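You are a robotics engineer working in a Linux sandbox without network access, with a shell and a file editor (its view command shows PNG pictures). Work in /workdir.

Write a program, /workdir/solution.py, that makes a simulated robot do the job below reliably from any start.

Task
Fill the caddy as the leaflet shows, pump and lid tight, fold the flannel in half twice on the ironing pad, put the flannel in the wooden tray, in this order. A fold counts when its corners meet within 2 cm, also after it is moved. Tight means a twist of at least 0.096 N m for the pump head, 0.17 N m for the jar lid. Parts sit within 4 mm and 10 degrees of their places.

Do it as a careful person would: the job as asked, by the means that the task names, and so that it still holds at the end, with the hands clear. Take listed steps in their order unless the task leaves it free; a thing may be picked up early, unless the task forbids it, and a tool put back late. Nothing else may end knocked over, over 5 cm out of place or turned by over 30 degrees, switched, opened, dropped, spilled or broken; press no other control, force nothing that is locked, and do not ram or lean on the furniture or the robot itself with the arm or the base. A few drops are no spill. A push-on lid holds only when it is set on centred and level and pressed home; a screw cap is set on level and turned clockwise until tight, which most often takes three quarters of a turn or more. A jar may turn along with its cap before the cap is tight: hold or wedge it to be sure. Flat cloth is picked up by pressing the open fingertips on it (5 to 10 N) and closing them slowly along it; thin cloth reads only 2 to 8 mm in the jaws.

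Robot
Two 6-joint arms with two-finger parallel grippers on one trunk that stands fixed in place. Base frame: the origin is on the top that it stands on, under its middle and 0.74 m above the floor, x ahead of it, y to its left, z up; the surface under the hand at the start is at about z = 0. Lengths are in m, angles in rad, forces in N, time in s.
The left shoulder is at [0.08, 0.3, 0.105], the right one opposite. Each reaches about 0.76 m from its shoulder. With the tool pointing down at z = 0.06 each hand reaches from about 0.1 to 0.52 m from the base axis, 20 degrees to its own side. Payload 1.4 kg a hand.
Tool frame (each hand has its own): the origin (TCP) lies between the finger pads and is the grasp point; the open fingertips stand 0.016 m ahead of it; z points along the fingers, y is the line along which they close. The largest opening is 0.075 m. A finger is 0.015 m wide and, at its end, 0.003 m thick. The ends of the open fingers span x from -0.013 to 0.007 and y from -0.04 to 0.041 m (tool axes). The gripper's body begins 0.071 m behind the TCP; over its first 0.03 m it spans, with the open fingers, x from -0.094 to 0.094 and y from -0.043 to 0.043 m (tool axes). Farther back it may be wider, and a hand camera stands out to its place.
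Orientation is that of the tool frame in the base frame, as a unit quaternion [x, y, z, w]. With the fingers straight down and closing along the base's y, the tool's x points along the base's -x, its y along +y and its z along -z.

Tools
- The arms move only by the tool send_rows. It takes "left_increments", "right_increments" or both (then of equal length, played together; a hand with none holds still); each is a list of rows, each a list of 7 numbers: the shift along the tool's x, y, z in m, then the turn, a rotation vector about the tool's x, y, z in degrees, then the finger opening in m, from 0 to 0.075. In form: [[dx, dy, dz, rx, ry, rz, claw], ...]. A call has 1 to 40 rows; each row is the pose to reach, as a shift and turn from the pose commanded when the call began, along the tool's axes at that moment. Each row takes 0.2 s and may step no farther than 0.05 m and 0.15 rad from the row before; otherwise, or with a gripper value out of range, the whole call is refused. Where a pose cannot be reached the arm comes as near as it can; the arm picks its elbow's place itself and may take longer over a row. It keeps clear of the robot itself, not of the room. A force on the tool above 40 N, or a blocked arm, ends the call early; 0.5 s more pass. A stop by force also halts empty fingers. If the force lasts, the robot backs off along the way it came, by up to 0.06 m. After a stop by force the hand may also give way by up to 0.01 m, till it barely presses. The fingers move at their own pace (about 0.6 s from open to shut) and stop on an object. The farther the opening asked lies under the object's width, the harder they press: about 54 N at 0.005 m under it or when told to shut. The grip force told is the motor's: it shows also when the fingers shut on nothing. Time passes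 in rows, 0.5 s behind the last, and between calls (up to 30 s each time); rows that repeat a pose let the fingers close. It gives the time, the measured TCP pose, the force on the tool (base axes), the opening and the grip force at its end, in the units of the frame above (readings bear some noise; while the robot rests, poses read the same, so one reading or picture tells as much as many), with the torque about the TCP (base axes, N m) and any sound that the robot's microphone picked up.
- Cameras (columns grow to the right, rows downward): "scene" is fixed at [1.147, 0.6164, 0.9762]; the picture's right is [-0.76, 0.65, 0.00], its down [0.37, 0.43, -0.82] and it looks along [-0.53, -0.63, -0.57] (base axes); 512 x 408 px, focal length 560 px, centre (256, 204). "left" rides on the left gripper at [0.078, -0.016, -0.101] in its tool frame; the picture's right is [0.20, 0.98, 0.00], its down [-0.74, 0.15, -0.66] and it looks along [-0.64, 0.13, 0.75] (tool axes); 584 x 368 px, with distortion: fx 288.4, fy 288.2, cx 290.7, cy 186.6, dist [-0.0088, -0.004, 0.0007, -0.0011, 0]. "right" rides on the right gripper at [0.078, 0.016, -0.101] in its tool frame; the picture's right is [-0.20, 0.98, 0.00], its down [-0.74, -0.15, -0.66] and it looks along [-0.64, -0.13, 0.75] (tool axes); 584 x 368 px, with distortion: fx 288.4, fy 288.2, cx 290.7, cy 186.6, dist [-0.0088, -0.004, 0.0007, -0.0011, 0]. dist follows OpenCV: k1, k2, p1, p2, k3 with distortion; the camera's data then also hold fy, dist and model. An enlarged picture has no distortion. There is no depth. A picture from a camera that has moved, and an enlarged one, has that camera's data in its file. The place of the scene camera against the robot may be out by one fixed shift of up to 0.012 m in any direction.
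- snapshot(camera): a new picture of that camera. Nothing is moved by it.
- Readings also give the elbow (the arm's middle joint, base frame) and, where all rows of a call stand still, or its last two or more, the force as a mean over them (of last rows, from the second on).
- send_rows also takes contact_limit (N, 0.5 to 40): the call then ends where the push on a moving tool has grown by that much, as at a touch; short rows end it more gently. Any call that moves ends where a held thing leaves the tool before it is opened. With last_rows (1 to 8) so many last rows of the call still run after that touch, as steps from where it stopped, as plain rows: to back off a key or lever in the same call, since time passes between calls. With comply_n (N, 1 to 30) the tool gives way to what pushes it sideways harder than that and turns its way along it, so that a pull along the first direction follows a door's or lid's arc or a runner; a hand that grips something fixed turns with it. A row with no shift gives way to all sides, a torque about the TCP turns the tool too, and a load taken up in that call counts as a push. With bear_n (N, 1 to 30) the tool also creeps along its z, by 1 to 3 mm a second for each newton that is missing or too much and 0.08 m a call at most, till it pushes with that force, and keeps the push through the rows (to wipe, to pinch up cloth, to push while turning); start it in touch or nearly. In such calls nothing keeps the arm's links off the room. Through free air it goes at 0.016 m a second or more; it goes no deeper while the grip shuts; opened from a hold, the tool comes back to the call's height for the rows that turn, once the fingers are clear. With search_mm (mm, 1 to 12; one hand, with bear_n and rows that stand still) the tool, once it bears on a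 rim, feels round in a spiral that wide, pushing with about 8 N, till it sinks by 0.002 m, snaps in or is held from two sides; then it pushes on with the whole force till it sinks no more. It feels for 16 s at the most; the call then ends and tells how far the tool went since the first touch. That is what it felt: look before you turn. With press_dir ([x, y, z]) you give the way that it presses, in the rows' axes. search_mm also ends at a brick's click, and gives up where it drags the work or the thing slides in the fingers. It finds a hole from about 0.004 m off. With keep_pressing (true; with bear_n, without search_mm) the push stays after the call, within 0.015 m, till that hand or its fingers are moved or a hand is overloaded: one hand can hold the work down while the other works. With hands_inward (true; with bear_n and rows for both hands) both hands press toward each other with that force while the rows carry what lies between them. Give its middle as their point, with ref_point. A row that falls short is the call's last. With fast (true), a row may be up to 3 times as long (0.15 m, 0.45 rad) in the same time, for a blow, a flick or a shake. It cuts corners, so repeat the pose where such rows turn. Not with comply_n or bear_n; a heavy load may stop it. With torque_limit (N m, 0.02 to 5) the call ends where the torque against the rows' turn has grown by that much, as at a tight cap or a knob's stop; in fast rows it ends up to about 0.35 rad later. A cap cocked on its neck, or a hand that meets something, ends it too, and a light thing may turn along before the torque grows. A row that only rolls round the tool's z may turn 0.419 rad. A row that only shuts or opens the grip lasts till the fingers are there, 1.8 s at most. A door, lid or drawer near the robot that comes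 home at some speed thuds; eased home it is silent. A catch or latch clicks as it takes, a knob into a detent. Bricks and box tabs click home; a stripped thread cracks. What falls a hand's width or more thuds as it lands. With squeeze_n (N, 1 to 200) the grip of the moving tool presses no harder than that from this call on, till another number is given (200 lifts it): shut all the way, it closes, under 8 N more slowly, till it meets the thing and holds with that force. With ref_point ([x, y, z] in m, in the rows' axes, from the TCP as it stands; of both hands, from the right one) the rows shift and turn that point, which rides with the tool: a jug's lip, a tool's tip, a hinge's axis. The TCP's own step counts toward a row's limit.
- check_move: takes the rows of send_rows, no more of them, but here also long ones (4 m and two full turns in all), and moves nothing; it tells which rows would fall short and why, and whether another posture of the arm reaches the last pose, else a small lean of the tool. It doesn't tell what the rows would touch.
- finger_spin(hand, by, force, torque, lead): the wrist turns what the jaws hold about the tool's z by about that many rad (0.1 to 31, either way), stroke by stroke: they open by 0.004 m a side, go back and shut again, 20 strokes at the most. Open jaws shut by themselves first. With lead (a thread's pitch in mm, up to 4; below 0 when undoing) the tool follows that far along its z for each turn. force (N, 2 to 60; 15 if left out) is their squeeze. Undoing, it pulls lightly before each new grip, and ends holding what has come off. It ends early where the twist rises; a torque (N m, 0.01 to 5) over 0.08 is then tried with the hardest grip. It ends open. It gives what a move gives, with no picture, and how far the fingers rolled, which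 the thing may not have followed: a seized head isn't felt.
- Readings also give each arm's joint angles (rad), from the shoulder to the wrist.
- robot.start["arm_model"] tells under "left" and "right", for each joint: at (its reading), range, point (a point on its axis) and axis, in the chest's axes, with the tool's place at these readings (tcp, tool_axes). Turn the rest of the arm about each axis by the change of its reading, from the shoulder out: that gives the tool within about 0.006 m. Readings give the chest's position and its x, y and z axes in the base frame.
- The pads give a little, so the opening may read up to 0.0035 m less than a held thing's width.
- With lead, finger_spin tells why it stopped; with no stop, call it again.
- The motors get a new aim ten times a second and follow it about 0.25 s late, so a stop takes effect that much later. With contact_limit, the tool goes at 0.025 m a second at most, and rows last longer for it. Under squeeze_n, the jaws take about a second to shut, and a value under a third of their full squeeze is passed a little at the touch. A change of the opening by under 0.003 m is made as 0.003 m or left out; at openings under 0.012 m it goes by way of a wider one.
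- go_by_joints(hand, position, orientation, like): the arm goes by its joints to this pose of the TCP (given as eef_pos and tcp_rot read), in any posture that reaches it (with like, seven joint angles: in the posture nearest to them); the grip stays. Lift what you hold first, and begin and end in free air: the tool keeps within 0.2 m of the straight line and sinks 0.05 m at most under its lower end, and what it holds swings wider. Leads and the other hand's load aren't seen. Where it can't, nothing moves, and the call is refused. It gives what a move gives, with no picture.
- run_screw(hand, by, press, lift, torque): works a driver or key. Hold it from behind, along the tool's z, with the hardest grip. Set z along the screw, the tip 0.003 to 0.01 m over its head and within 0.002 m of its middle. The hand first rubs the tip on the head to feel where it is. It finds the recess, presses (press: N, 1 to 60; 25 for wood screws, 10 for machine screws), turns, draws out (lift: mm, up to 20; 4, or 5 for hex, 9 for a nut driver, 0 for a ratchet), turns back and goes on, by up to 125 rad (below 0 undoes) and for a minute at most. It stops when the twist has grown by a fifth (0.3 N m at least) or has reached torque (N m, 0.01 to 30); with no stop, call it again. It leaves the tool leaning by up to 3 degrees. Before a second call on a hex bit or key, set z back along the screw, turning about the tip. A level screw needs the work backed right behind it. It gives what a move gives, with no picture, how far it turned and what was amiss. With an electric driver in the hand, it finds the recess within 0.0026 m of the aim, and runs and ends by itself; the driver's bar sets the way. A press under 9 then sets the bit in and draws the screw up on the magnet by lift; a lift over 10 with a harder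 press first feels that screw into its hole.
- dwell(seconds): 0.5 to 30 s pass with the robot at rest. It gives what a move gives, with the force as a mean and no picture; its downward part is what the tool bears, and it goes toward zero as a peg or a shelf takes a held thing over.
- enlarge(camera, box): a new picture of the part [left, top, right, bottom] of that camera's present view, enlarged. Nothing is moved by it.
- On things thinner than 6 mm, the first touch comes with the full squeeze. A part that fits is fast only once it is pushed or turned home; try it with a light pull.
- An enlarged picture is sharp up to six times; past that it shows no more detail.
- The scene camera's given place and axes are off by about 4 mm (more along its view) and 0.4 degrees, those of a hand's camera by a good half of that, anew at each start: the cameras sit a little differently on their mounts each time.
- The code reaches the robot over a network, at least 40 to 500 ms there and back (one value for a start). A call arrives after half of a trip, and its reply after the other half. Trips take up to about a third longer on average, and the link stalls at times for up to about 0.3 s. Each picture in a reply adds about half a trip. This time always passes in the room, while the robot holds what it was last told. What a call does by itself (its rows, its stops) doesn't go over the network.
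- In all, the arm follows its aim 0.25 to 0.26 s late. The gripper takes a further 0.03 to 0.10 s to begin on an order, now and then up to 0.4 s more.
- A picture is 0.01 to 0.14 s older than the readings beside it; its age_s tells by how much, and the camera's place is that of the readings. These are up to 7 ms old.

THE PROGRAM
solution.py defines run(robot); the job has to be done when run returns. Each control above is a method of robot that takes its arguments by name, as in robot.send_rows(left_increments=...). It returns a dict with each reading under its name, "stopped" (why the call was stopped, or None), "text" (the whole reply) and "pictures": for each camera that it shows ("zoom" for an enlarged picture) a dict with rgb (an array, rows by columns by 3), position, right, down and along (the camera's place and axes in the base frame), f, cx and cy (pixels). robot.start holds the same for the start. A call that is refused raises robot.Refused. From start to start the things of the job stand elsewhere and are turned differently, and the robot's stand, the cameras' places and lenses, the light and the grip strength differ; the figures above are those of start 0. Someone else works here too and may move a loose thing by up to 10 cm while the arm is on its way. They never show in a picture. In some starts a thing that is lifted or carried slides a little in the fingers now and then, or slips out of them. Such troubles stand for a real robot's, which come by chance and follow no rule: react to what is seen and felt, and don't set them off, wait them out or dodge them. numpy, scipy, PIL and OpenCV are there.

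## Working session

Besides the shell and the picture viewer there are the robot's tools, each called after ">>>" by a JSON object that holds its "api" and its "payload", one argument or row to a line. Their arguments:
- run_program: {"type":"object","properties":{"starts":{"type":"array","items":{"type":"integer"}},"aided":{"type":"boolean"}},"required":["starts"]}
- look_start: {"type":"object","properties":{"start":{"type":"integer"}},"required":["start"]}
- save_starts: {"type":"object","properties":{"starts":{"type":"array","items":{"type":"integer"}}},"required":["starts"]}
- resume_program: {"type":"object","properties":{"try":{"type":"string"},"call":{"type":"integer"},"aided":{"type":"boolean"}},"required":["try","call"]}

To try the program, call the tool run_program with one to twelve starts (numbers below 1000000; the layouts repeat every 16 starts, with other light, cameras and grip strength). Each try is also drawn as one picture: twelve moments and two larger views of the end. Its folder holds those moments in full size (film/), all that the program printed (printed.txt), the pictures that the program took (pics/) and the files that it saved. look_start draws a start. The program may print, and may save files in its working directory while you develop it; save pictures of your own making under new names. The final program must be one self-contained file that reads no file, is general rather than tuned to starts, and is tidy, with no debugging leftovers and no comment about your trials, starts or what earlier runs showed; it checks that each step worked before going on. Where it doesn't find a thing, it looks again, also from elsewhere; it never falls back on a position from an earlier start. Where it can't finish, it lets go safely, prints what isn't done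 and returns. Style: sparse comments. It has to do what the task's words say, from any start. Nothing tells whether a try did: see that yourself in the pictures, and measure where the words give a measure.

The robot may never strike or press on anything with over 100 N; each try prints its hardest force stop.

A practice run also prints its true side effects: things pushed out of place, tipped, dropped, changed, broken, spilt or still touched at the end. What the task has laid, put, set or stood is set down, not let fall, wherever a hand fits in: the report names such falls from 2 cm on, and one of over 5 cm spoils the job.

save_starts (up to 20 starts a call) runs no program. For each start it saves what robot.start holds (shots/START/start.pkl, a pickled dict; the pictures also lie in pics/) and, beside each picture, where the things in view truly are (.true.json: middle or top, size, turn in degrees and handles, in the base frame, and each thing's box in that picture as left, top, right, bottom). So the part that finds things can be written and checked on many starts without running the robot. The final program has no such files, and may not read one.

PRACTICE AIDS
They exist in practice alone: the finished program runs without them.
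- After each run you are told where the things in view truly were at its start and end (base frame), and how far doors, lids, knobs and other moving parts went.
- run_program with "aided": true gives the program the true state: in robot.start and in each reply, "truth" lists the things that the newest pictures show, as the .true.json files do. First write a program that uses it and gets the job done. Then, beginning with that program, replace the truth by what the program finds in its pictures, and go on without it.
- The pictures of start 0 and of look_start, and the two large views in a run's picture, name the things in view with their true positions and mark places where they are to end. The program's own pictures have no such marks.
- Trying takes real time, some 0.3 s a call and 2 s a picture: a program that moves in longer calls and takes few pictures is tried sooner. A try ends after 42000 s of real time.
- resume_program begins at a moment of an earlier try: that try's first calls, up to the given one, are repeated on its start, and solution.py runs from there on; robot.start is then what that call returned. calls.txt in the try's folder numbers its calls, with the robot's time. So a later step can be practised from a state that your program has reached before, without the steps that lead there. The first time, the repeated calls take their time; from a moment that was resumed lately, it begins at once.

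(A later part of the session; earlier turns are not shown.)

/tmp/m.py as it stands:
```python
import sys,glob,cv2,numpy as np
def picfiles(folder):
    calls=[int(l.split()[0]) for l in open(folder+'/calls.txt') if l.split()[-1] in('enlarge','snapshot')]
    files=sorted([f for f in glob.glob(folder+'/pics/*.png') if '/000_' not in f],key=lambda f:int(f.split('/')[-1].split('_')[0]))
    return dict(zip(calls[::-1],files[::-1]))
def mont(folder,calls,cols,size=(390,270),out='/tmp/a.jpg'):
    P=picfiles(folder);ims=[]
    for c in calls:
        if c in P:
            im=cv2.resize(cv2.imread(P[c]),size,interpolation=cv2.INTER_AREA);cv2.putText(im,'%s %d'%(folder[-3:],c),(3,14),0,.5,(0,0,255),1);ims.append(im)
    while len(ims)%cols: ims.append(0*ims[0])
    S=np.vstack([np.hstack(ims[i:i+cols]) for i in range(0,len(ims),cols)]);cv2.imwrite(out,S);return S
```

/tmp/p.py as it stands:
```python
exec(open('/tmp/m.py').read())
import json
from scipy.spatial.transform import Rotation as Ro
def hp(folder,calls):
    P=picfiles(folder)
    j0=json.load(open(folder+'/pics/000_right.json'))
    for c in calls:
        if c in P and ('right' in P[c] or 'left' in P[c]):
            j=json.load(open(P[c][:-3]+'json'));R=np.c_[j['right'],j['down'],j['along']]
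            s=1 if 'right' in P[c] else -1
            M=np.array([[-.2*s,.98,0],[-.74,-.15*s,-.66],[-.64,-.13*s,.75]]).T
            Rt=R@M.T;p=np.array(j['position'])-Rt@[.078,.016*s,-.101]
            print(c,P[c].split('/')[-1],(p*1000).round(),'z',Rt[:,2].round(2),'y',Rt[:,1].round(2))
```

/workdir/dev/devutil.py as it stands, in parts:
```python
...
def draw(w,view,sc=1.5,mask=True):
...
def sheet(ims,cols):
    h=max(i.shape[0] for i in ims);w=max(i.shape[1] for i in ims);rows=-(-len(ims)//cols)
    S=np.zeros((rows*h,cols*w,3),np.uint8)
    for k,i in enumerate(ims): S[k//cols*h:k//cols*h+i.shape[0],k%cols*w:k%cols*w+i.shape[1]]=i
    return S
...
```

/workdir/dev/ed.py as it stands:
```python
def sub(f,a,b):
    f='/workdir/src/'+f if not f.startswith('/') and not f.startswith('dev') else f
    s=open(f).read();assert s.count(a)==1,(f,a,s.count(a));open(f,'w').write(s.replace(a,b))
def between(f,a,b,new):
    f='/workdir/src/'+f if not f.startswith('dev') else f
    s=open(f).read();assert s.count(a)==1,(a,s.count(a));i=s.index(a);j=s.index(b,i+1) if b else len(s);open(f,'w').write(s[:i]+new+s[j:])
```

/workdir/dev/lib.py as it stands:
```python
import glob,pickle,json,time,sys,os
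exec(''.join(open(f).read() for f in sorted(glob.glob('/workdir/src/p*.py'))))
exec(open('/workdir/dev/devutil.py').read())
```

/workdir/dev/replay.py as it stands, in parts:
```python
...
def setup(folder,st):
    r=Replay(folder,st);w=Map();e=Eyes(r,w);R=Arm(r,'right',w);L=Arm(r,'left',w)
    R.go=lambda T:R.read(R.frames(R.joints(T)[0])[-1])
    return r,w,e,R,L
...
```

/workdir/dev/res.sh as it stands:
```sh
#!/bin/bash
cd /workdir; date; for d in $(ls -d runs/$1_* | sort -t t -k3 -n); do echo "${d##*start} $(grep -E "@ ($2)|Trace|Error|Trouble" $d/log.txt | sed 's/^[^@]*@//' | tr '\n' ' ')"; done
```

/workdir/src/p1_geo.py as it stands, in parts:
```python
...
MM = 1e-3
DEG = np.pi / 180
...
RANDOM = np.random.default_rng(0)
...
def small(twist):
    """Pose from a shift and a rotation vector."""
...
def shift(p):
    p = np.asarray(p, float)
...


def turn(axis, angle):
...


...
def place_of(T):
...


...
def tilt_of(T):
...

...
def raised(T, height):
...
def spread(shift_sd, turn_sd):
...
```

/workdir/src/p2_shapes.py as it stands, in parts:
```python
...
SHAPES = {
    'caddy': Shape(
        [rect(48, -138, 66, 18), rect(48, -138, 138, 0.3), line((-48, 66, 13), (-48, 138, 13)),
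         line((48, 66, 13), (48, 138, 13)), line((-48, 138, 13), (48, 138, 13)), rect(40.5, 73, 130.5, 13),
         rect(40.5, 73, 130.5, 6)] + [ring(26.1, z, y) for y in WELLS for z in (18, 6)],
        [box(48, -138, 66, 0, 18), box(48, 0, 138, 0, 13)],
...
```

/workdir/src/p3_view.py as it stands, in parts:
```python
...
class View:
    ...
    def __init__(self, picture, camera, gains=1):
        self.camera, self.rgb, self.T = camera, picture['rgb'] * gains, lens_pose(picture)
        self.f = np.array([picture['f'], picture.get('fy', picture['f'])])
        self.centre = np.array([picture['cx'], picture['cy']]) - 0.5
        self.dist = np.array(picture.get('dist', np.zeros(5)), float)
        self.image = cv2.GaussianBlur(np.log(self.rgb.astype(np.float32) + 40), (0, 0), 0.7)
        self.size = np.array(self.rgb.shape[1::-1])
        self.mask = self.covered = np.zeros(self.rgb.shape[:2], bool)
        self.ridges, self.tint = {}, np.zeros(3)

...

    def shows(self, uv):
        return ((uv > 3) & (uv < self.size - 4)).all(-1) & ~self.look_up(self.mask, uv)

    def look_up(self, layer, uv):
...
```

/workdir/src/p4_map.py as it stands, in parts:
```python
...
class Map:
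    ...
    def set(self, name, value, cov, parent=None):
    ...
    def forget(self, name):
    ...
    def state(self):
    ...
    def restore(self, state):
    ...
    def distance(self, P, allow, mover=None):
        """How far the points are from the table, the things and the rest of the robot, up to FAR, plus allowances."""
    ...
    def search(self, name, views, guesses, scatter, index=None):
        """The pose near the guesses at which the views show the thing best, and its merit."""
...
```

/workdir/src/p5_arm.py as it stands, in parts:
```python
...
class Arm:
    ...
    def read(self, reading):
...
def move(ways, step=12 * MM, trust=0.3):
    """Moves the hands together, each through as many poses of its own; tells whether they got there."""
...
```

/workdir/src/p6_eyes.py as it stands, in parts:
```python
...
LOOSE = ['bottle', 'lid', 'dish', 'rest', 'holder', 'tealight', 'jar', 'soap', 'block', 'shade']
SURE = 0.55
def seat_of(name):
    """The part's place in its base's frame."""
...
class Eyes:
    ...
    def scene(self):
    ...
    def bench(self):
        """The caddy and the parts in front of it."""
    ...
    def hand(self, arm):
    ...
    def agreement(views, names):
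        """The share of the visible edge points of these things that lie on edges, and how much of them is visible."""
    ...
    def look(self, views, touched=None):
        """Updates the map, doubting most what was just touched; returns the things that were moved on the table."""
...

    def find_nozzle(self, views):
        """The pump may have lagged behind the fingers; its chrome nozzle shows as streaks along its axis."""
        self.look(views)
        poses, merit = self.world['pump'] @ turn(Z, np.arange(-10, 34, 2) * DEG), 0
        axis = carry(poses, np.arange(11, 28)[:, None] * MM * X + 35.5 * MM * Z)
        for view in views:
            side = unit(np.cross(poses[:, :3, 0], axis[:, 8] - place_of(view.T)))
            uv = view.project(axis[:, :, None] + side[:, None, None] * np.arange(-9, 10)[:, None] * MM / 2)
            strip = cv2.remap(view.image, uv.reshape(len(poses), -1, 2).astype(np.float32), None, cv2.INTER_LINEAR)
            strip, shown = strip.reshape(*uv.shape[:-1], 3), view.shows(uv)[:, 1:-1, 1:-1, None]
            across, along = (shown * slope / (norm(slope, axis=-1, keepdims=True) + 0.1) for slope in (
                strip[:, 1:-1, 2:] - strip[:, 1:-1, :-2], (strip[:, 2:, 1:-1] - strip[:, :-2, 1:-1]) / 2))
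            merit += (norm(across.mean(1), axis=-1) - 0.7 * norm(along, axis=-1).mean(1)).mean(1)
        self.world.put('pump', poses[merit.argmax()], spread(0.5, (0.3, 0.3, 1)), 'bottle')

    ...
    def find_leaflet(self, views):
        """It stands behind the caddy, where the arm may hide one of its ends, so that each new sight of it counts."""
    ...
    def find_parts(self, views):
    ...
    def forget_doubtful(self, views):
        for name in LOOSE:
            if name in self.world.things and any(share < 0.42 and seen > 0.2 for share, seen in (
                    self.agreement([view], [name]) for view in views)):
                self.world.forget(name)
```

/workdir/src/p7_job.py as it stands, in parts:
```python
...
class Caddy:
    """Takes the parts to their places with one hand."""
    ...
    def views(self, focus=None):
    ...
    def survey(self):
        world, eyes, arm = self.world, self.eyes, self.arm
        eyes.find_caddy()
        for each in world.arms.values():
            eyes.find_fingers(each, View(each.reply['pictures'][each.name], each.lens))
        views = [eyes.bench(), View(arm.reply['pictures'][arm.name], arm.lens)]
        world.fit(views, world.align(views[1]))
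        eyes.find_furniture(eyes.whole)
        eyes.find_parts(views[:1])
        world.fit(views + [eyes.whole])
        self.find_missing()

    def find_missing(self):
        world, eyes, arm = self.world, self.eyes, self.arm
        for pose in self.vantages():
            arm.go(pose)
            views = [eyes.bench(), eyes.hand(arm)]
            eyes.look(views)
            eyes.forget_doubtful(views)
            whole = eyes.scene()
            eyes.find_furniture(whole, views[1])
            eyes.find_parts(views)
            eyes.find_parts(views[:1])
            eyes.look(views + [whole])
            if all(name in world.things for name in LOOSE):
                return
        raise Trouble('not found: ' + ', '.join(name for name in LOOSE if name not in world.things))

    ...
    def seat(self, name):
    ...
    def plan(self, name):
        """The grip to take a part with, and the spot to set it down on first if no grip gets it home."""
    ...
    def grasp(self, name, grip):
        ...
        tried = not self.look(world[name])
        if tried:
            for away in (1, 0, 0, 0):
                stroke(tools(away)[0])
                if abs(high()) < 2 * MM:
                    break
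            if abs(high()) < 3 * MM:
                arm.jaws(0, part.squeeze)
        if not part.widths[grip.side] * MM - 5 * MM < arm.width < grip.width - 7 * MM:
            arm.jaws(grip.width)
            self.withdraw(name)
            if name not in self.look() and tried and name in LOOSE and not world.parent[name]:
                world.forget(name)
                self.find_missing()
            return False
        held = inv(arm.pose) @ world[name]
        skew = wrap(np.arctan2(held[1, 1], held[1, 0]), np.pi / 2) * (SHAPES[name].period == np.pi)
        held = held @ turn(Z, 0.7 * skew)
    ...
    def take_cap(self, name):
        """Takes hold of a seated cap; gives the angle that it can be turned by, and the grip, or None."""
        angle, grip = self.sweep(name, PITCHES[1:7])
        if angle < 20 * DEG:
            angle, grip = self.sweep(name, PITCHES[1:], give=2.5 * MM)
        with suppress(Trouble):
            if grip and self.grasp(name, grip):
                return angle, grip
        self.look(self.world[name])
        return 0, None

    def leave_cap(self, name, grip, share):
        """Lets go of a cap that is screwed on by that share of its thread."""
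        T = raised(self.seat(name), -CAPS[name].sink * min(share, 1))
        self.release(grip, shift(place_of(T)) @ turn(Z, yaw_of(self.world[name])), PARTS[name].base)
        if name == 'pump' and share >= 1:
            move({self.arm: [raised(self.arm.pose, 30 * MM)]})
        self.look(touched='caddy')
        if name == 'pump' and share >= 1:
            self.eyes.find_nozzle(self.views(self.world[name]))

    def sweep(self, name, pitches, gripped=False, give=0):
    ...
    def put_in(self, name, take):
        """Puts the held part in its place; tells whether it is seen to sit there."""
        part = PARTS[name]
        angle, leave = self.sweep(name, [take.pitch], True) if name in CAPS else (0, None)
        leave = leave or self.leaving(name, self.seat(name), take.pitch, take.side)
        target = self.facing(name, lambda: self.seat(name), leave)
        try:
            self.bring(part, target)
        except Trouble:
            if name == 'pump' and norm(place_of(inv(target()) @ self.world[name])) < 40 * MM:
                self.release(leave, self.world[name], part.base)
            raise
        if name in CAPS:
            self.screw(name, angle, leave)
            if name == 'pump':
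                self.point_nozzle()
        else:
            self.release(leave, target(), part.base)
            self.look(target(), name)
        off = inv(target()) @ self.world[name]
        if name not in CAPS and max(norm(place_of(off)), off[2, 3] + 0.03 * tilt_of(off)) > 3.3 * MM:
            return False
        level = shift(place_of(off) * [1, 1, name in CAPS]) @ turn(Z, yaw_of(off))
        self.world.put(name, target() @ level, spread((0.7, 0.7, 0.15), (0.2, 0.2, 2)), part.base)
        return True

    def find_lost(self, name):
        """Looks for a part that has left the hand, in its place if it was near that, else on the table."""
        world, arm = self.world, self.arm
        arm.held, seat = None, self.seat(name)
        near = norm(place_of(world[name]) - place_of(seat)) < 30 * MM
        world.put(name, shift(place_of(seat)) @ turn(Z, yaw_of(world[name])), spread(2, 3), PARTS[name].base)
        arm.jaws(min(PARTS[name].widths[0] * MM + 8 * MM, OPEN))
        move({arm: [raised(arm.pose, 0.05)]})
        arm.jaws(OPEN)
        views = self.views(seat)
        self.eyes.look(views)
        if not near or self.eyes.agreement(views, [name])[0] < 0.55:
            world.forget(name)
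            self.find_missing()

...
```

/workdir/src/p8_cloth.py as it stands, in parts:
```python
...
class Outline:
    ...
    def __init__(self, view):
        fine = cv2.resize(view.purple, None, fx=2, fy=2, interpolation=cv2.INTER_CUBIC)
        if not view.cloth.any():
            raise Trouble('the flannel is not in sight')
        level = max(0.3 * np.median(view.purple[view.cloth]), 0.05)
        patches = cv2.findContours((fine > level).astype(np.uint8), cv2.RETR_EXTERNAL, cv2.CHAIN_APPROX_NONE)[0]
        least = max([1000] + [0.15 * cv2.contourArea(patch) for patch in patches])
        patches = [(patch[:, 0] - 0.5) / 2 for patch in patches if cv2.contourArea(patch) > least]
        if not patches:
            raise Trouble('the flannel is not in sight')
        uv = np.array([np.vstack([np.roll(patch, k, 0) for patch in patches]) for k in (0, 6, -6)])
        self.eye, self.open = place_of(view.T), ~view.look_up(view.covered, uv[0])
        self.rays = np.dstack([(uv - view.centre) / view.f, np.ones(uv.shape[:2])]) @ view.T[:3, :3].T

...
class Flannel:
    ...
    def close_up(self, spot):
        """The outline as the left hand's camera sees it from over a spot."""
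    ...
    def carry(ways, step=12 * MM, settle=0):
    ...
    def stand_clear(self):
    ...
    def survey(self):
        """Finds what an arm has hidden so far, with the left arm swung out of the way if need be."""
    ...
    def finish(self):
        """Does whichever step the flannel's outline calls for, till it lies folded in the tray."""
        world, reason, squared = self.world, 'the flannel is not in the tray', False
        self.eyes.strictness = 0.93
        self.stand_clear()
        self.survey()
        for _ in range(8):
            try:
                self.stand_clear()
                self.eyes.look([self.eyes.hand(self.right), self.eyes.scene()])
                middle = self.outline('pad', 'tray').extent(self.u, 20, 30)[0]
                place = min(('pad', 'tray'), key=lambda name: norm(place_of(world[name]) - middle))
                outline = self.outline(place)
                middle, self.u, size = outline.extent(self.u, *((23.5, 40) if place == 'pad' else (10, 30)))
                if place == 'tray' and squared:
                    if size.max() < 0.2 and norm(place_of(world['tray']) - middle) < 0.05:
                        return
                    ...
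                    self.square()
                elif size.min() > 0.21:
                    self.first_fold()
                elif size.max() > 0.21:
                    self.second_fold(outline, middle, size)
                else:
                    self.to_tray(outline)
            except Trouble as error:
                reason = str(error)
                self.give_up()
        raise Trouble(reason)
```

View /tmp/a.jpg

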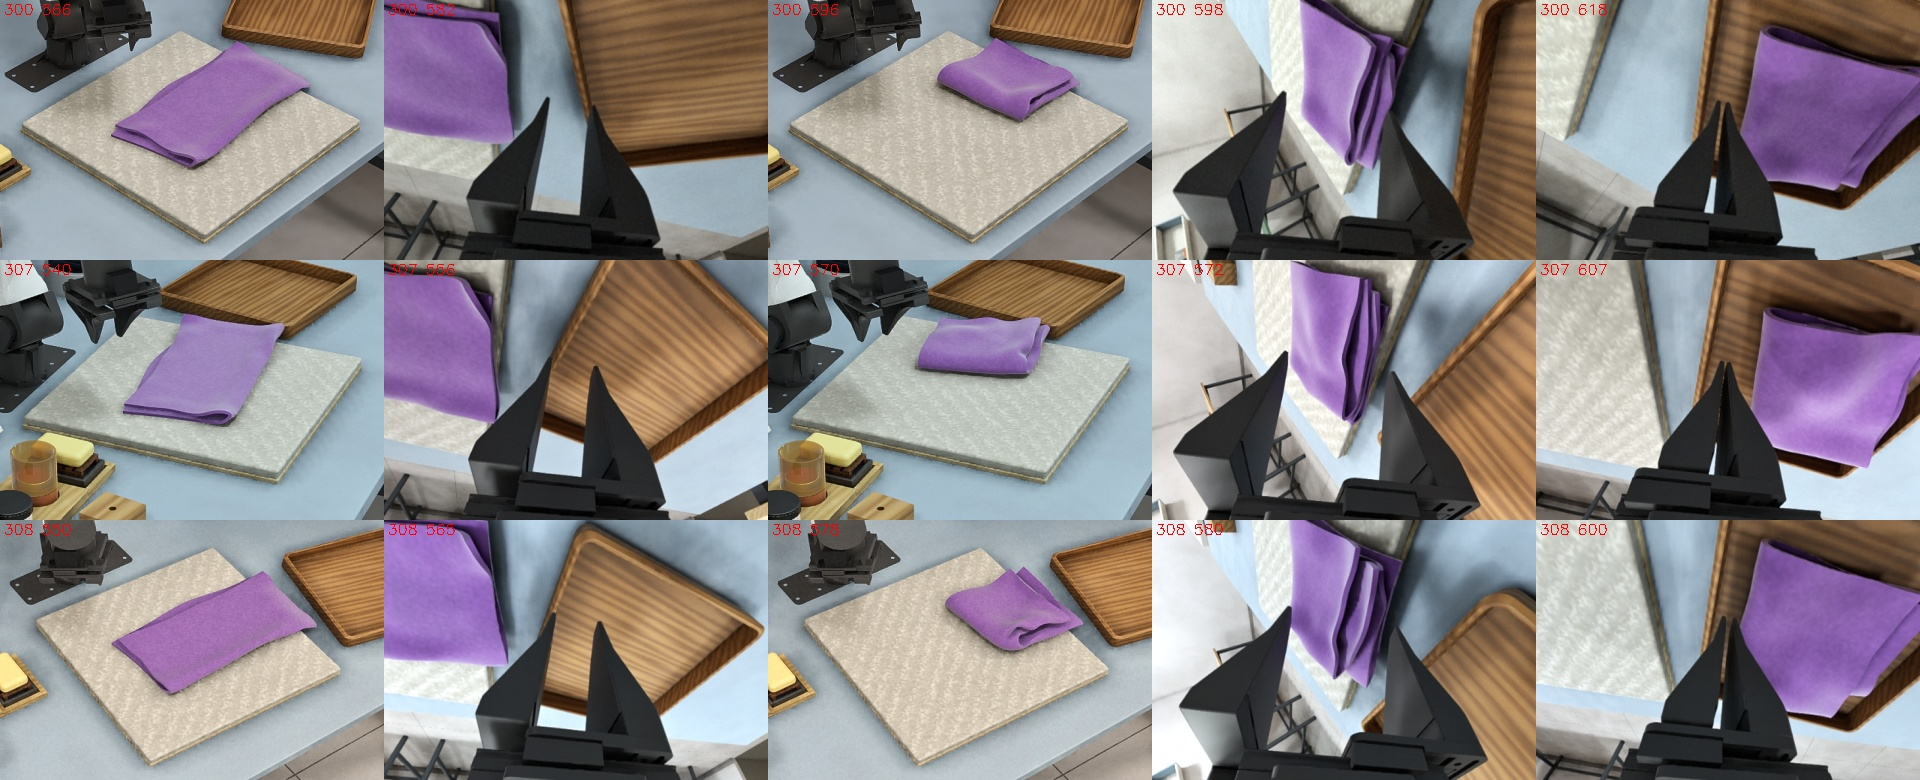

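```bash
cd /workdir; diff <(sed -n '/the flannel$/,/^def run/p' runs/051_start176/solution.py) <(sed -n '/the flannel$/,/^def run/p' runs/052_start300/solution.py); cat dev/shim.py dev/xe.py dev/xg.py dev/xl.py dev/xm.py | cut -c1-260; dev/res.sh 051 'F1|SEC|SQU|F2' | cut -c1-220 | head -30
```

```text
197c197
<         spots = [middle + (length + short * MM) * u + aside * MM * v for length, short, aside in zip(held, (0, 2), (-91, 114))]
---
>         spots = [middle + (length + short * MM) * u + aside * MM * v for length, short, aside in zip(held, (2, -1), (-92, 113))]
257c257
<         end = self.close_up(end - 0.05 * u + 0.045 * v).corner(end, (u, -v), (22, 22), 32) + 3.5 * MM * u + 5 * MM * v
---
>         end = self.close_up(end - 0.05 * u + 0.045 * v).corner(end, (u, -v), (22, 22), 32) + MM * u + 5 * MM * v

# ======== dev shim
import os, sys, time, pickle, traceback
LOG=open('log.txt','w');STATE=dict(calls=0,truth={},t=0,pic=0)
def log(*a):
    print('[%d %.0f]'%(STATE['calls'],STATE['t']),*a,file=LOG,flush=True)
class Cap_(BaseException): pass
class Spy:
    def __init__(s,robot): s.r=robot;s.start=robot.start;s.Refused=robot.Refused;s.note(robot.start)
    def note(s,r):
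        if r.get('truth'):
            for t in r['truth']: STATE['truth'][t['name']]=t
        STATE['t']=r.get('time',STATE['t'])
    def __getattr__(s,n):
        f=getattr(s.r,n)
        def g(**k):
            if STATE['t']>STATE.get('cap',2300): raise Cap_('cap')
            r=f(**k);STATE['calls']+=1;s.note(r)
            for c,p in (r.get('pictures') or {}).items(): p['file']=os.path.abspath('pics/%03d_%s.png'%(STATE['calls'],c));p['call']=STATE['calls']
            if n not in('snapshot','enlarge'):
                hs=[h for h in('left','right') if h+'_increments' in k] or [k.get('hand','right')]
                rows=k.get(hs[0]+'_increments',[])
                extra=[l for l in r['text'].split('\n') if not l.startswith(('left_','right_','time','chest','right joints allow','left joints allow'))]
                log('  ',n,len(rows),{a:(np.round(b,2).tolist() if isinstance(b,list) else b) for a,b in k.items() if 'incr' not in a},
                    *['%s p%s F%s M%s w%.1f g%.0f'%(h[0],(np.array(r[h+'_eef_pos'])*1000).round(1),np.array(r[h+'_wrist_force']),np.array(r[h+'_torque']),r[h+'_gripper_width']*1000,r[h+'_gripper_force']) for h in hs],r['stopped'] or '',' | '.join(extra)[:400])
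            return r
        return g
def errors(w):
    out=[]
    for t in STATE['truth'].values():
        n=NAMES.get(t['name'],'pump' if t['name']=='pump head' else None)
        if n in w.things and n not in('leaflet','pad','tray'):
            h={'pump':0}.get(n,t['size'][2]/2);c=carry(w[n],h*Z[None])[0];e=(c-t['centre'])*1000
            if n=='pump': e[2]=(w[n][2,3]+0.040-t['foot_top_z'][1])*1000;e[:2]=0
            if norm(e)>2.5: out.append('%s%s'%(n,e.round(0).astype(int)))
    return ' '.join(out)
_vinit=View.__init__
def vinit(s,p,c): _vinit(s,p,c);s.picture=p
View.__init__=vinit
def ckpt(eyes,tag=''):
    pickle.dump(dict(state_of(eyes),whole=eyes.whole.picture,S=STATE),open('ckpt%d.pkl'%STATE['calls'],'wb'));log('CKPT',STATE['calls'],tag)
def resume(robot,path):
    d=pickle.load(open(path,'rb'));STATE.update(d['S'])
    return rebuild(d,robot,d['whole'])
def tr(*names):
    return ' '.join('%s%s y%.0f t%.0f'%(n.split()[-1],(np.array(t['centre'])*1000).round().astype(int),t['yaw'],t['tilt']) for n,t in STATE['truth'].items() if any(k in n for k in names))
_look=Eyes.look
def look(self,views,pushed=None):
    pickle.dump(dict(touched=pushed,state=state_of(self),truth=STATE['truth'],views=[(v.camera,{k:x for k,x in v.picture.items() if k!='rgb'}) for v in views]),open('look%03d.pkl'%(STATE['pic']+1),'wb'))
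    t0=time.process_time();m=_look(self,views,pushed);w=self.world
    held=[a.held for a in w.arms.values() if a.held]
    STATE['pic']+=1
    log('look#%d'%STATE['pic'],'cpu %.1f'%(time.process_time()-t0),'MOVED %s'%list(m) if m else '',' || '.join(' '.join('%s%.0f'%(n[:3],10*a.mean()) for n,a in v.match.items()) for v in views),'ERR',errors(w))
    cv2.imwrite('look%03d.jpg'%STATE['pic'],sheet([draw(w,v,1.3) for v in views[:2]],2),[cv2.IMWRITE_JPEG_QUALITY,85])
    return m
Eyes.look=look
def traced(cls,*names):
    for n in names:
        def mk(n,f):
            def g(self,*a,**k):
                t0=time.process_time();log('>',n,*[x for x in a if isinstance(x,(str,float,int))]);r=f(self,*a,**k)
                show=lambda x:('Grip(m%.1f pitch%.0f yaw%.0f side%d way%s)'%(x.merit*1000,x.pitch/DEG,np.degrees(np.arctan2(-x.tool[0,1],x.tool[1,1])),x.side,x.way.round(1)) if isinstance(x,Grip) else ' '.join(map(show,x)) if isinstance(x,tuple) else str(place
                log('<',n,show(r),'cpu %.1f'%(time.process_time()-t0))
                if n in('survey','install','bring'): ckpt(self.eyes,n)
                return r
            return g
        if hasattr(cls,n): setattr(cls,n,mk(n,getattr(cls,n)))
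traced(Caddy,'survey','plan','grasp','sweep','bring','release','install')

_run=run
def run(robot):
    try: globals().get('experiment',_run)(Spy(robot))
    except (Exception,Cap_):
        log(traceback.format_exc());print(traceback.format_exc()[-90:])
SHOTS=[]
def I(x): return str((np.array(x)*1000).round().astype(int).tolist()).replace(' ','')
def variant():
    if not STATE['truth']: return -1
    C=np.array([[324,-249],[297,-300],[319,-263],[293,-262],[310,-254],[309,-246],[305,-259],[294,-261],[331,-259],[312,-304],[322,-287],[331,-239],[309,-305],[327,-246],[329,-242],[299,-311]])
    return int(norm(C-np.array(STATE['truth']['flannel']['centre'][:2])*1000,axis=1).argmin())
def keep(rgb,tag):
    im=cv2.resize(rgb[:,:,::-1],(358,286),interpolation=cv2.INTER_AREA);cv2.putText(im,tag,(3,14),0,0.5,(0,0,255),1);SHOTS.append(im)
    cv2.imwrite('shots.jpg',sheet(SHOTS,4))
def tcorners(): return np.array(STATE['truth']['flannel']['own_corners']) if 'flannel' in STATE['truth'] else np.zeros((4,3))
def cshot(F,tag,view=None):
    view=view or F.eyes.around(F.world['pad'],.17,.1);keep(view.rgb,tag);c=tcorners();B=np.array(F.axes);log('#',tag,I(c))
    pickle.dump(dict(state=state_of(F.eyes),picture=view.picture,corners=c,tag=tag),open('shot%03d.pkl'%STATE['calls'],'wb'))
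    if tag=='first_fold': log('@ F1',I([B@(c[3]-c[0]),B@(c[2]-c[1])]))
    if tag in('second_fold','to_tray','square'): log('@',tag[:3].upper(),I([B@(c[i]-c.mean(0))*[1,-1] for i in(2,1,0,3)]),'**%.0f**'%(1000*norm(c[:,None,:2]-c[:,:2],axis=-1).max()))
_outline=Flannel.outline
def outline(self,*names):
    _z=self.eyes.zoom;got=[];self.eyes.zoom=lambda p:got.append(_z(p)) or got[0]
    try: return _outline(self,*names)
    finally:
        del self.eyes.zoom
        if len(names)==1: cshot(self,STATE.pop('stage','held'),got[0]);ckpt(self.eyes)
Flannel.outline=outline
def staged(n):
    f=getattr(Flannel,n)
    def g(self,*a):
        log('>',n,*[I(x) for x in a[1:]]);f(self,*a);STATE['stage']=n
    setattr(Flannel,n,g)
for n in('first_fold','second_fold','to_tray','square'): staged(n)
_pinch=Flannel.pinch
def pinch(self,arm,T,*a):
    _pinch(self,arm,T,*a);log('@ nip',arm.name[0],I(np.array(self.axes)@(arm.tip-tips(T))),'w%.1f'%(arm.width*1000))
Flannel.pinch=pinch
_corner=Outline.corner
def corner(self,guess,inward,*a):
    r=_corner(self,guess,inward,*a);log('corner',I(r),'from guess',I(np.array(inward)@(r-guess)));return r
Outline.corner=corner
_letgo=Flannel.let_go
def let_go(self,arms,*a):
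    if STATE.get('more'): cshot(self,'laid')
    _letgo(arms,*a)
Flannel.let_go=let_go
_ti0=Trouble.__init__
def ti0(s,m): log('@ !!',m);_ti0(s,m)
Trouble.__init__=ti0

def TT(): return {NAMES.get(n,'pump' if n=='pump head' else n):t for n,t in STATE['truth'].items()}
def dyaw(a,b): return TT()[a]['yaw']-TT()[b]['yaw'] if a in TT() else 0
def caddy_at(): return I(STATE['truth']['bamboo caddy']['centre'][:2])+'%.0f'%STATE['truth']['bamboo caddy']['yaw'] if STATE['truth'] else ''
_lower=Caddy.lower
def lower(self,part,target):
    name=self.arm.held;STATE['stirs']=0
    t=STATE['t'];ok=_lower(self,part,target);T=inv(target())@self.world[name]
    log('@ LOW',name[:4],'s%d'%STATE['stirs'],'ok' if ok else 'FAIL',I(T[:3,3]),'t%.0f'%(tilt_of(T)/DEG),caddy_at());return ok
Caddy.lower=lower
_stir=Caddy.stir
def stir(self,part,target,*a):
    STATE['stirs']=STATE.get('stirs',0)+1;_stir(self,part,target,*a);log('   stirred',(place_of(inv(target())@self.world[self.arm.held])*1000).round(1))
Caddy.stir=stir
_stroke=Arm.stroke
def stroke(self,g,way=Z):
    f=_stroke(self,g,way);log('   stroke0 miss',((self.tip-tips(g))*1000).round(1))
    def again(g): f(g);log('   stroke miss',((self.tip-tips(g))*1000).round(1));STATE['goal']=g
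    return again
Arm.stroke=stroke
_jaws=Arm.jaws
def jaws(self,claw,squeeze=None):
    a=self.tip;_jaws(self,claw,squeeze)
    if squeeze and 'goal' in STATE: log('@ GR',((a-tips(STATE['goal']))*1000).round(1),'%.1f'%((self.tip-tips(STATE['goal']))[2]*1000))
Arm.jaws=jaws
_twist=Caddy.twist
def twist(self,a,push):
    name=self.arm.held;d=dyaw(name,PARTS[name].base);r=_twist(self,a,push)
    log('@ TW',name,'%.0f N%.0f'%(a/DEG,push),r,'before %.0f'%(d%360),caddy_at());return r
Caddy.twist=twist
def report():
    T=TT()
    if not T: return
    c=T['caddy'];C=shift(np.array(c['centre'])*[1,1,0])@turn(Z,np.radians(c['yaw']-90));out=[]
    for n,p in PARTS.items():
        root=n
        while PARTS[root].base!='caddy': root=PARTS[root].base
        if n in T: out.append('%s%s'%(n[:3],I(np.r_[(carry(inv(C),np.array([T[n]['centre']]))[0]-np.array(PARTS[root].seat)*MM)[:2],T[n]['foot_top_z'][1]])))
    log('@ END',*out,'nozzle %.0f'%(T['pump']['yaw']-c['yaw']),caddy_at())
_finish=Flannel.finish
def finish(self):
    report();STATE['stage']='flat';_finish(self);log('@ DONE')
Flannel.finish=finish
_ins=Caddy.install
def ins(self,n): _ins(self,n);log('@ T',n[:4],'%.0f'%STATE['t'])
Caddy.install=ins

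START=int(os.getcwd().split('start')[-1]) if 'start' in os.getcwd() else 0
def spread_(): c=tcorners();return 1000*norm(c[:,None,:2]-c[:,:2],axis=-1).max()
_shut=Flannel.shut
def shut(F,lip,lean):
    keep(F.eyes.hand(F.left).rgb,'hand');c=tcorners()[[2,1,0,3]]
    pad=STATE['truth'].get('ironing pad',dict(centre=0));v=F.axes[1]
    log('@ PU',I((c-pad.get('centre',pad.get('top')))@v-PAD),'z',I(c[:,2]),'%.0f'%spread_())
    _shut(F,lip,lean)
    log('@ SH l%d w%.1f'%(lean,F.left.width*1000),I(F.left.tip-lip(0,0)))
Flannel.shut=shut
_beyond=Outline.beyond
def beyond(O,p,o,lo,hi,reach=.035):
    r=_beyond(O,p,o,lo,hi,reach)
    if reach==.07: log('@ OV %.0f'%(13+r*1000))
    return r
Outline.beyond=beyond
_route=Arm.route
def route(a,g):
    p=_route(a,g)
    if a.held: f=(p@a.world.value[a.held])[:,2,3]*1000;log('   route %.0f/%.0f'%(f.max(),f[-1]))
    return p
Arm.route=route

def cloth_only(robot):
    world=Map();eyes=Eyes(robot,world);R,L=Arm(robot,'right',world),Arm(robot,'left',world);STATE['cap']=530
    STATE['stage']='flat'
    Caddy(world,eyes,R).survey();F=Flannel(world,eyes,R,L);_finish(F);log('@ DONE')
_dev=run
def run(robot):
    _dev(robot);os._exit(3)
experiment=cloth_only
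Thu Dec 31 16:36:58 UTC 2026
176  F1 [[2,-15],[-8,1]]  SEC [[-4,-3],[1,-1],[2,-1],[1,6]] **9**  SQU [[0,3],[1,2],[1,-7],[-3,2]] **10** 
178  F1 [[9,-14],[-6,0]]  SEC [[-4,-2],[-2,-4],[-1,-2],[7,8]] **16**  SQU [[-5,3],[-2,-2],[1,-1],[6,0]] **12** 
180  F1 [[7,-13],[-8,2]]  SEC [[-7,3],[-2,3],[5,-10],[5,4]] **18**  SQU [[-9,3],[-5,-3],[8,-3],[6,4]] **17** 
181  F1 [[6,-12],[-10,-1]]  SEC [[-7,1],[-1,1],[4,-10],[3,8]] **18**  SQU [[-6,1],[-2,-3],[5,-3],[3,5]] **11** 
182  F1 [[6,-17],[-8,2]]  SEC [[-2,-6],[2,-5],[-3,1],[3,11]] **18**  SQU [[-3,-5],[1,-4],[-1,0],[3,8]] **14** 
183  F1 [[5,-16],[-9,0]]  SEC [[-5,4],[2,2],[2,-10],[0,5]] **15**  SQU [[-2,1],[2,-2],[1,-1],[-1,2]] **5** 
184  F1 [[2,-9],[-8,4]]  SEC [[2,4],[6,6],[-4,-12],[-5,3]] **21**  SQU [[2,5],[5,3],[-3,-8],[-5,1]] **14** 
185  F1 [[-1,-19],[-12,-6]]  SEC [[-2,-3],[6,-4],[-1,0],[-3,7]] **14**  SQU [[-2,-3],[5,-6],[0,-1],[-3,9]] **17** 
202  F1 [[13,-22],[-13,-7]]  SEC [[-5,2],[5,-6],[-7,1],[8,2]] **15**  SQU [[-5,3],[5,-7],[-6,1],[7,3]] **14** 
205  F1 [[8,-19],[-9,-6]]  SEC [[-4,0],[3,-5],[-2,-2],[3,8]] **13**  SQU [[-4,1],[2,-4],[-1,-4],[3,7]] **12** 
209  F1 [[6,-12],[-7,7]]  SEC [[-2,-2],[2,0],[-5,-3],[4,6]] **13**  SQU [[-3,0],[3,-3],[-3,-3],[4,7]] **12** 
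211  F1 [[7,-12],[-9,1]]  SEC [[-5,1],[1,1],[0,-7],[4,6]] **14**  SQU [[-5,3],[-1,-4],[1,-3],[4,4]] **10** 
```

```bash
cd /workdir; cat > /tmp/e4.py <<'E'
exec(open('/workdir/dev/ed.py').read())
sub('p8_cloth.py',"self.eye, self.open = place_of(view.T), ~view.look_up(view.covered, uv[0])",
 "self.eye, self.open = place_of(view.T), view.holds(uv[0]) & ~view.look_up(view.covered, uv[0])")
sub('p3_view.py','''    def shows(self, uv):
        return ((uv > 3) & (uv < self.size - 4)).all(-1) & ~self.look_up(self.mask, uv)
''','''    def holds(self, uv):
        return ((uv > 3) & (uv < self.size - 4)).all(-1)

    def shows(self, uv):
        return self.holds(uv) & ~self.look_up(self.mask, uv)
''')
sub('p8_cloth.py',"self.close_up(end - 0.05 * u + 0.045 * v)","self.close_up(end - 0.07 * u + 0.045 * v)")
sub('p8_cloth.py',"        for _ in range(8):\n            try:\n                self.stand_clear()","        for _ in range(10):\n            try:\n                self.stand_clear()")
sub('p8_cloth.py',"                reason = str(error)\n                self.give_up()\n","                reason = str(error)\n                self.give_up()\n                self.eyes.find_leaflet([self.eyes.scene()])\n")
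sub('p7_job.py',"        if not part.widths[grip.side] * MM - 5 * MM < arm.width < grip.width - 7 * MM:\n",
"        width = part.widths[grip.side] * MM\n        if not width - 5 * MM < arm.width < (width + 5 * MM if name == 'pump' else grip.width - 7 * MM):\n")
sub('p7_job.py','''        self.look(self.world[name])
        return 0, None
''','''        if name == 'pump':
            self.find_nozzle(-50, 50)
        else:
            self.look(self.world[name])
        return 0, None

    def find_nozzle(self, least, most):
        move({self.arm: [raised(self.arm.pose, 30 * MM)]})
        self.look(touched='caddy')
        self.eyes.find_nozzle(self.views(self.world['pump']), np.arange(least, most + 1, 2) * DEG)
''')
sub('p7_job.py','''        if name == 'pump' and share >= 1:
            move({self.arm: [raised(self.arm.pose, 30 * MM)]})
        self.look(touched='caddy')
        if name == 'pump' and share >= 1:
            self.eyes.find_nozzle(self.views(self.world[name]))
''','''        if name == 'pump' and share >= 1:
            self.find_nozzle(-10, 32)
        else:
            self.look(touched='caddy')
''')
sub('p6_eyes.py',"def find_nozzle(self, views):","def find_nozzle(self, views, turns):")
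sub('p6_eyes.py',"turn(Z, np.arange(-10, 34, 2) * DEG), 0","turn(Z, turns), 0")
sub('p6_eyes.py',"    def find_nozzle(",'''    def find_fallen(self, name, views, about):
        """Looks for a part that has come down upright near a pose, on the table or on one of the caddy's levels."""
        world, shape = self.world, SHAPES[name]
        twists = RANDOM.uniform(-1, 1, (6000, 6)) * [0.06, 0.06, 0, 0, 0, np.pi]
        guesses = raised((shift(place_of(about) * [1, 1, 0]) @ small(twists))[:, None], np.array([0, 6, 13, 18]) * MM)
        foot = shape.patches * [0.9, 0.9, 0] + 2 * MM * Z
        free = (SHAPES['caddy'].distance(carry(inv(world['caddy']) @ guesses, foot)) > -MM).all(-1)
        T, merit = world.search(name, views, guesses[np.arange(len(free)), free.argmax(1)], (5 * MM, 5 * MM, 0, 0, 0, 0.15))
        if merit > SURE * len(views) ** 0.5:
            world.set(name, T, spread((4, 4, 1), (0.02, 0.02, 6)))
            self.look(views)
        return name in world.things

    def find_nozzle(''')
sub('p7_job.py','''in its place if it was near that, else on the table."""
        world, arm = self.world, self.arm
        arm.held, seat = None, self.seat(name)
        near = norm(place_of(world[name]) - place_of(seat)) < 30 * MM
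''','''in its place if it was near that, else below the hand, else anywhere."""
        world, arm = self.world, self.arm
        arm.held, seat, last = None, self.seat(name), world[name]
        near = norm(place_of(last) - place_of(seat)) < 30 * MM
''')
sub('p7_job.py','''            world.forget(name)
            self.find_missing()

    def give_up''','''            world.forget(name)
            if name not in LOOSE or not self.eyes.find_fallen(name, self.views(last), last):
                self.find_missing()

    def give_up''')
E
python /tmp/e4.py; grep -n "slipped\|Not done" runs/052_start304/printed.txt; python - <<'E'
exec(open('/tmp/p.py').read())
P=picfiles('/workdir/runs/052_start304')
cs=[c for c in sorted(P) if 'right' in P[c]]
hp('/workdir/runs/052_start304',[c for c in cs if 130<c<290])
E
```

```text
1:Not done: the jar (not found: jar).
2:Not done: the lid (its base is missing).
3:Not done: the dish (the right hand finds no clear way).
4:Not done: the rest (its base is missing).
5:Not done: the tealight (not found: holder, jar).
6:Not done: the soap (its base is missing).
134 158_right.png [ 242. -707.  163.] z [-0.35 -0.46 -0.81] y [ 0.57 -0.8   0.2 ]
137 162_right.png [ 215. -722.  171.] z [ 0.47 -0.06 -0.88] y [ 0.    1.   -0.07]
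140 165_right.png [ 215. -723.  136.] z [ 0.46 -0.05 -0.88] y [ 0.01  1.   -0.06]
150 176_right.png [ 244. -701.  193.] z [-0.33 -0.52 -0.79] y [ 0.58 -0.77  0.26]
152 178_right.png [ 244. -701.  193.] z [-0.33 -0.52 -0.79] y [ 0.58 -0.77  0.26]
155 181_right.png [ 221. -716.  174.] z [ 0.13 -0.64 -0.75] y [ 0.97  0.24 -0.03]
158 185_right.png [ 221. -716.  146.] z [ 0.12 -0.65 -0.75] y [ 0.97  0.22 -0.03]
168 196_right.png [ 228. -715.  198.] z [-0.43 -0.55 -0.72] y [ 0.56 -0.78  0.26]
170 198_right.png [ 228. -715.  198.] z [-0.43 -0.55 -0.72] y [ 0.56 -0.78  0.26]
173 201_right.png [ 215. -721.  171.] z [ 0.46 -0.06 -0.88] y [ 0.01  1.   -0.07]
176 204_right.png [ 216. -723.  135.] z [ 0.47 -0.06 -0.88] y [ 0.01  1.   -0.06]
185 215_right.png [ 243. -707.  194.] z [-0.34 -0.52 -0.78] y [ 0.56 -0.78  0.28]
187 217_right.png [ 243. -707.  194.] z [-0.33 -0.52 -0.78] y [ 0.56 -0.78  0.28]
190 220_right.png [ 222. -719.  174.] z [ 0.07 -0.32 -0.95] y [ 0.94  0.33 -0.04]
193 223_right.png [ 222. -721.  140.] z [ 0.06 -0.31 -0.95] y [ 0.94  0.33 -0.05]
203 234_right.png [ 236. -696.  192.] z [-0.08 -0.4  -0.91] y [ 0.66 -0.71  0.25]
205 236_right.png [ 236. -696.  192.] z [-0.08 -0.4  -0.91] y [ 0.66 -0.71  0.25]
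208 239_right.png [ 251. -702.  173.] z [-0.08 -0.32 -0.94] y [ 0.96 -0.27  0.01]
211 243_right.png [ 251. -710.  137.] z [-0.08 -0.31 -0.95] y [ 0.97 -0.26 -0.  ]
220 252_right.png [ 262. -698.  201.] z [-0.08 -0.45 -0.89] y [ 0.72 -0.64  0.26]
222 255_right.png [ 262. -698.  201.] z [-0.08 -0.45 -0.89] y [ 0.72 -0.64  0.26]
225 258_right.png [ 342. -541.   81.] z [-0.18 -0.39 -0.9 ] y [ 0.87 -0.49  0.04]
228 261_right.png [ 338. -539.   55.] z [-0.18 -0.4  -0.9 ] y [ 0.86 -0.5   0.05]
237 271_right.png [ 263. -595.  130.] z [-0.08 -0.32 -0.94] y [ 0.99  0.02 -0.1 ]
240 274_right.png [ 345. -290.  178.] z [ 0.03 -0.04 -1.  ] y [0.82 0.58 0.  ]
244 278_right.png [ 318. -523.  193.] z [ 0.12 -0.12 -0.98] y [ 0.5   0.86 -0.05]
248 282_right.png [ 409. -445.  193.] z [ 0.11 -0.29 -0.95] y [0.94 0.34 0.01]
252 286_right.png [ 308. -623.  183.] z [ 0.24 -0.13 -0.96] y [ 0.26  0.96 -0.07]
256 290_right.png [ 416. -659.   86.] z [ 0.25 -0.16 -0.95] y [ 0.38  0.92 -0.05]
259 293_right.png [ 419. -657.   48.] z [ 0.24 -0.16 -0.96] y [ 0.39  0.92 -0.05]
265 300_right.png [ 254. -596.   72.] z [-0.2  -0.22 -0.95] y [ 0.66 -0.75  0.04]
268 303_right.png [ 255. -598.   66.] z [-0.2  -0.24 -0.95] y [ 0.65 -0.76  0.05]
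273 308_right.png [ 252. -596.   44.] z [-0.2  -0.23 -0.95] y [ 0.66 -0.75  0.04]
277 312_right.png [ 253. -596.   86.] z [-0.2  -0.23 -0.95] y [ 0.65 -0.76  0.04]
280 316_right.png [ 495. -668.   85.] z [ 0.09 -0.65 -0.75] y [0.99 0.1  0.03]
283 319_right.png [ 495. -666.   47.] z [ 0.08 -0.65 -0.75] y [0.99 0.1  0.01]
289 325_right.png [ 387. -686.   50.] z [ 0.28 -0.57 -0.77] y [ 0.88  0.47 -0.03]
```

```bash
cd /workdir; cat > /tmp/r2.py <<'E'
exec(open('/workdir/dev/replay.py').read())
r,w,e,R,L=setup('/workdir/runs/052_start304',304)
C=Caddy(w,e,R);C.survey()
for n in('bottle','pump','jar'): w.forget(n)
def at(c):
    r.i=r.calls.index(c)
at(243);vs=[e.bench(),e.hand(R)];print(e.look(vs),place_of(w['caddy']));print(e.look(vs),place_of(w['caddy']))
print([ (c,r.P[c][-9:]) for c in r.calls if 230<c<246])
at(236);vs=C.views(w['caddy']) if 'right' in r.P[236] else [e.bench(),e.hand(R)]
e.look(vs);t0=time.time()
print(e.find_fallen('jar',vs,shift(R.tip)),time.time()-t0)
if 'jar' in w.things: print(place_of(inv(w['caddy'])@w['jar']),e.agreement(vs,['jar']))
cv2.imwrite('/tmp/a.jpg',sheet([draw(w,v,1.2) for v in vs],2))
at(243);vs=[e.bench(),e.hand(R)];e.look(vs)
for n in('holder','shade','soap','lid','tealight','rest','dish'):
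    T=w[n];w.forget(n);ok=e.find_fallen(n,vs,shift([.03,-.02,.05])@T);print(n,ok,((place_of(w[n])-place_of(T))*1e3).round(1))
E
python /tmp/r2.py
```

```text
['caddy'] [ 0.2596 -0.6192 -0.    ]
[] [ 0.2597 -0.6193 -0.    ]
[(236, '_zoom.png'), (237, 'right.png'), (239, '_zoom.png'), (240, 'right.png'), (241, 'scene.png'), (243, '_zoom.png'), (244, 'right.png'), (245, 'scene.png')]
False 0.9904642105102539
holder True [-0.  -0.  -0.4]
shade True [ 0.4 -0.   0.8]
soap True [ 0.1 -0.3  0.2]
lid True [ 0.1 -0.   0.1]
tealight True [-0.3 -0.1 -0.3]
rest True [-0.   0.  -0.1]
dish True [-0.  -0.1  0. ]<string>:14: RuntimeWarning: invalid value encountered in power
<string>:14: RuntimeWarning: invalid value encountered in cast
```

View /tmp/a.jpg

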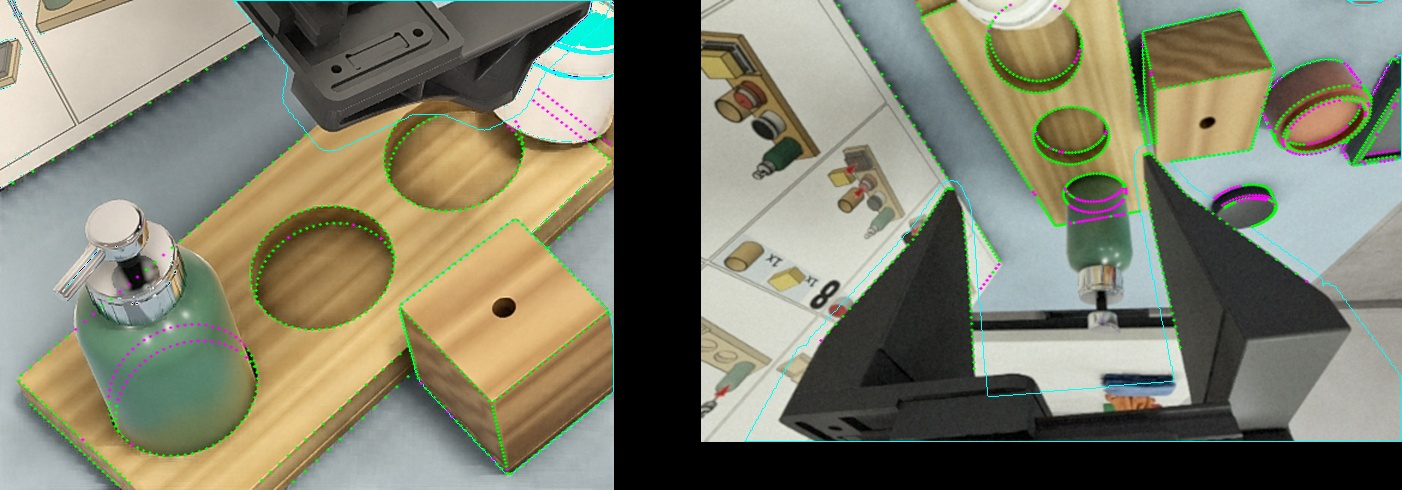

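```bash
cd /workdir; cat > /tmp/e5.py <<'E'
exec(open('/workdir/dev/ed.py').read())
sub('p3_view.py',"picture['rgb'] * gains,","np.minimum(picture['rgb'] * gains, 255),")
between('p6_eyes.py',"    def find_fallen(","    def find_nozzle(",'''    def find_on_caddy(self, name, views):
        """Looks for a part that has come down upright on one of the caddy's levels."""
        world, shape = self.world, SHAPES[name]
        twists = RANDOM.uniform(-1, 1, (9000, 6)) * [0.045, 0.135, 0, 0, 0, np.pi]
        spots = raised(small(twists)[:, None], np.array([6, 13, 18]) * MM)
        free = (SHAPES['caddy'].distance(carry(spots, shape.patches * [0.9, 0.9, 0] + 2 * MM * Z)) > -MM).all(-1)
        guesses = world['caddy'] @ spots[np.arange(len(free)), free.argmax(1)]
        T, merit = world.search(name, views, guesses, (4 * MM, 4 * MM, 0, 0, 0, 0.15))
        if merit > SURE * len(views) ** 0.5:
            world.set(name, T, spread((4, 4, 2), (1, 1, 6)))

''')
sub('p7_job.py','''in its place if it was near that, else below the hand, else anywhere."""
        world, arm = self.world, self.arm
        arm.held, seat, last = None, self.seat(name), world[name]
        near = norm(place_of(last) - place_of(seat)) < 30 * MM
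''','''in its place if it was near that, else anywhere."""
        world, arm = self.world, self.arm
        arm.held, seat = None, self.seat(name)
        near = norm(place_of(world[name]) - place_of(seat)) < 30 * MM
''')
sub('p7_job.py','''            if name not in LOOSE or not self.eyes.find_fallen(name, self.views(last), last):
                self.find_missing()
''','''            self.find_missing(name)
''')
sub('p7_job.py',"    def find_missing(self):","    def find_missing(self, fallen=None):")
sub('p7_job.py',"            eyes.find_parts(views[:1])\n            eyes.look(views + [whole])","            eyes.find_parts(views[:1])\n            if fallen in LOOSE and fallen not in world.things:\n                eyes.find_on_caddy(fallen, views)\n            eyes.look(views + [whole])")
E
python /tmp/e5.py; cat > /tmp/r2.py <<'E'
exec(open('/workdir/dev/replay.py').read())
r,w,e,R,L=setup('/workdir/runs/052_start304',304)
C=Caddy(w,e,R);C.survey()
for n in('pump','jar'): w.forget(n)
w.set('bottle',seat_of('bottle'),spread(1,1),'caddy')
def at(c): r.i=r.calls.index(c)
at(243);vs=[e.bench(),e.hand(R)];e.look(vs);e.look(vs)
ims=[]
for c in (239,243,247):
    at(c);vs=[e.bench(),e.hand(R)];e.look(vs);t0=time.time()
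    e.find_on_caddy('jar',vs);print(c,'jar' in w.things,time.time()-t0)
    if 'jar' in w.things: e.look(vs);print(place_of(inv(w['caddy'])@w['jar']),tilt_of(w['jar'])/DEG,e.agreement(vs,['jar']))
    ims+=[draw(w,v,.8) for v in vs]
    if c==247: print([x if not isinstance(x,Grip) else x.merit for x in C.plan('jar')])
    w.forget('jar')
    for n in('holder','shade','soap','lid','tealight','rest','dish'):
        st=w.state();th=list(w.things);w.forget(n);e.find_on_caddy(n,vs);print(' false' if n in w.things else '',end='');w.restore(st);w.things=th
cv2.imwrite('/tmp/a.jpg',sheet(ims,2))
E
python /tmp/r2.py
```

```text
239 True 1.115593433380127
[0.0107 0.0816 0.0116] 0.4266486307081958 (np.float32(0.45517668), 0.9041533546325878)
243 True 1.070312261581421
[0.0118 0.0818 0.0137] 0.29709077523734556 (np.float32(0.5565844), 0.7028753993610224)
247 True 0.9709773063659668
[0.0103 0.0815 0.0127] 0.6010468497969097 (np.float32(0.43036795), 1.255591054313099)
[np.float64(0.012207300918301276), None]
 false<string>:14: RuntimeWarning: invalid value encountered in power
<string>:14: RuntimeWarning: invalid value encountered in cast
```

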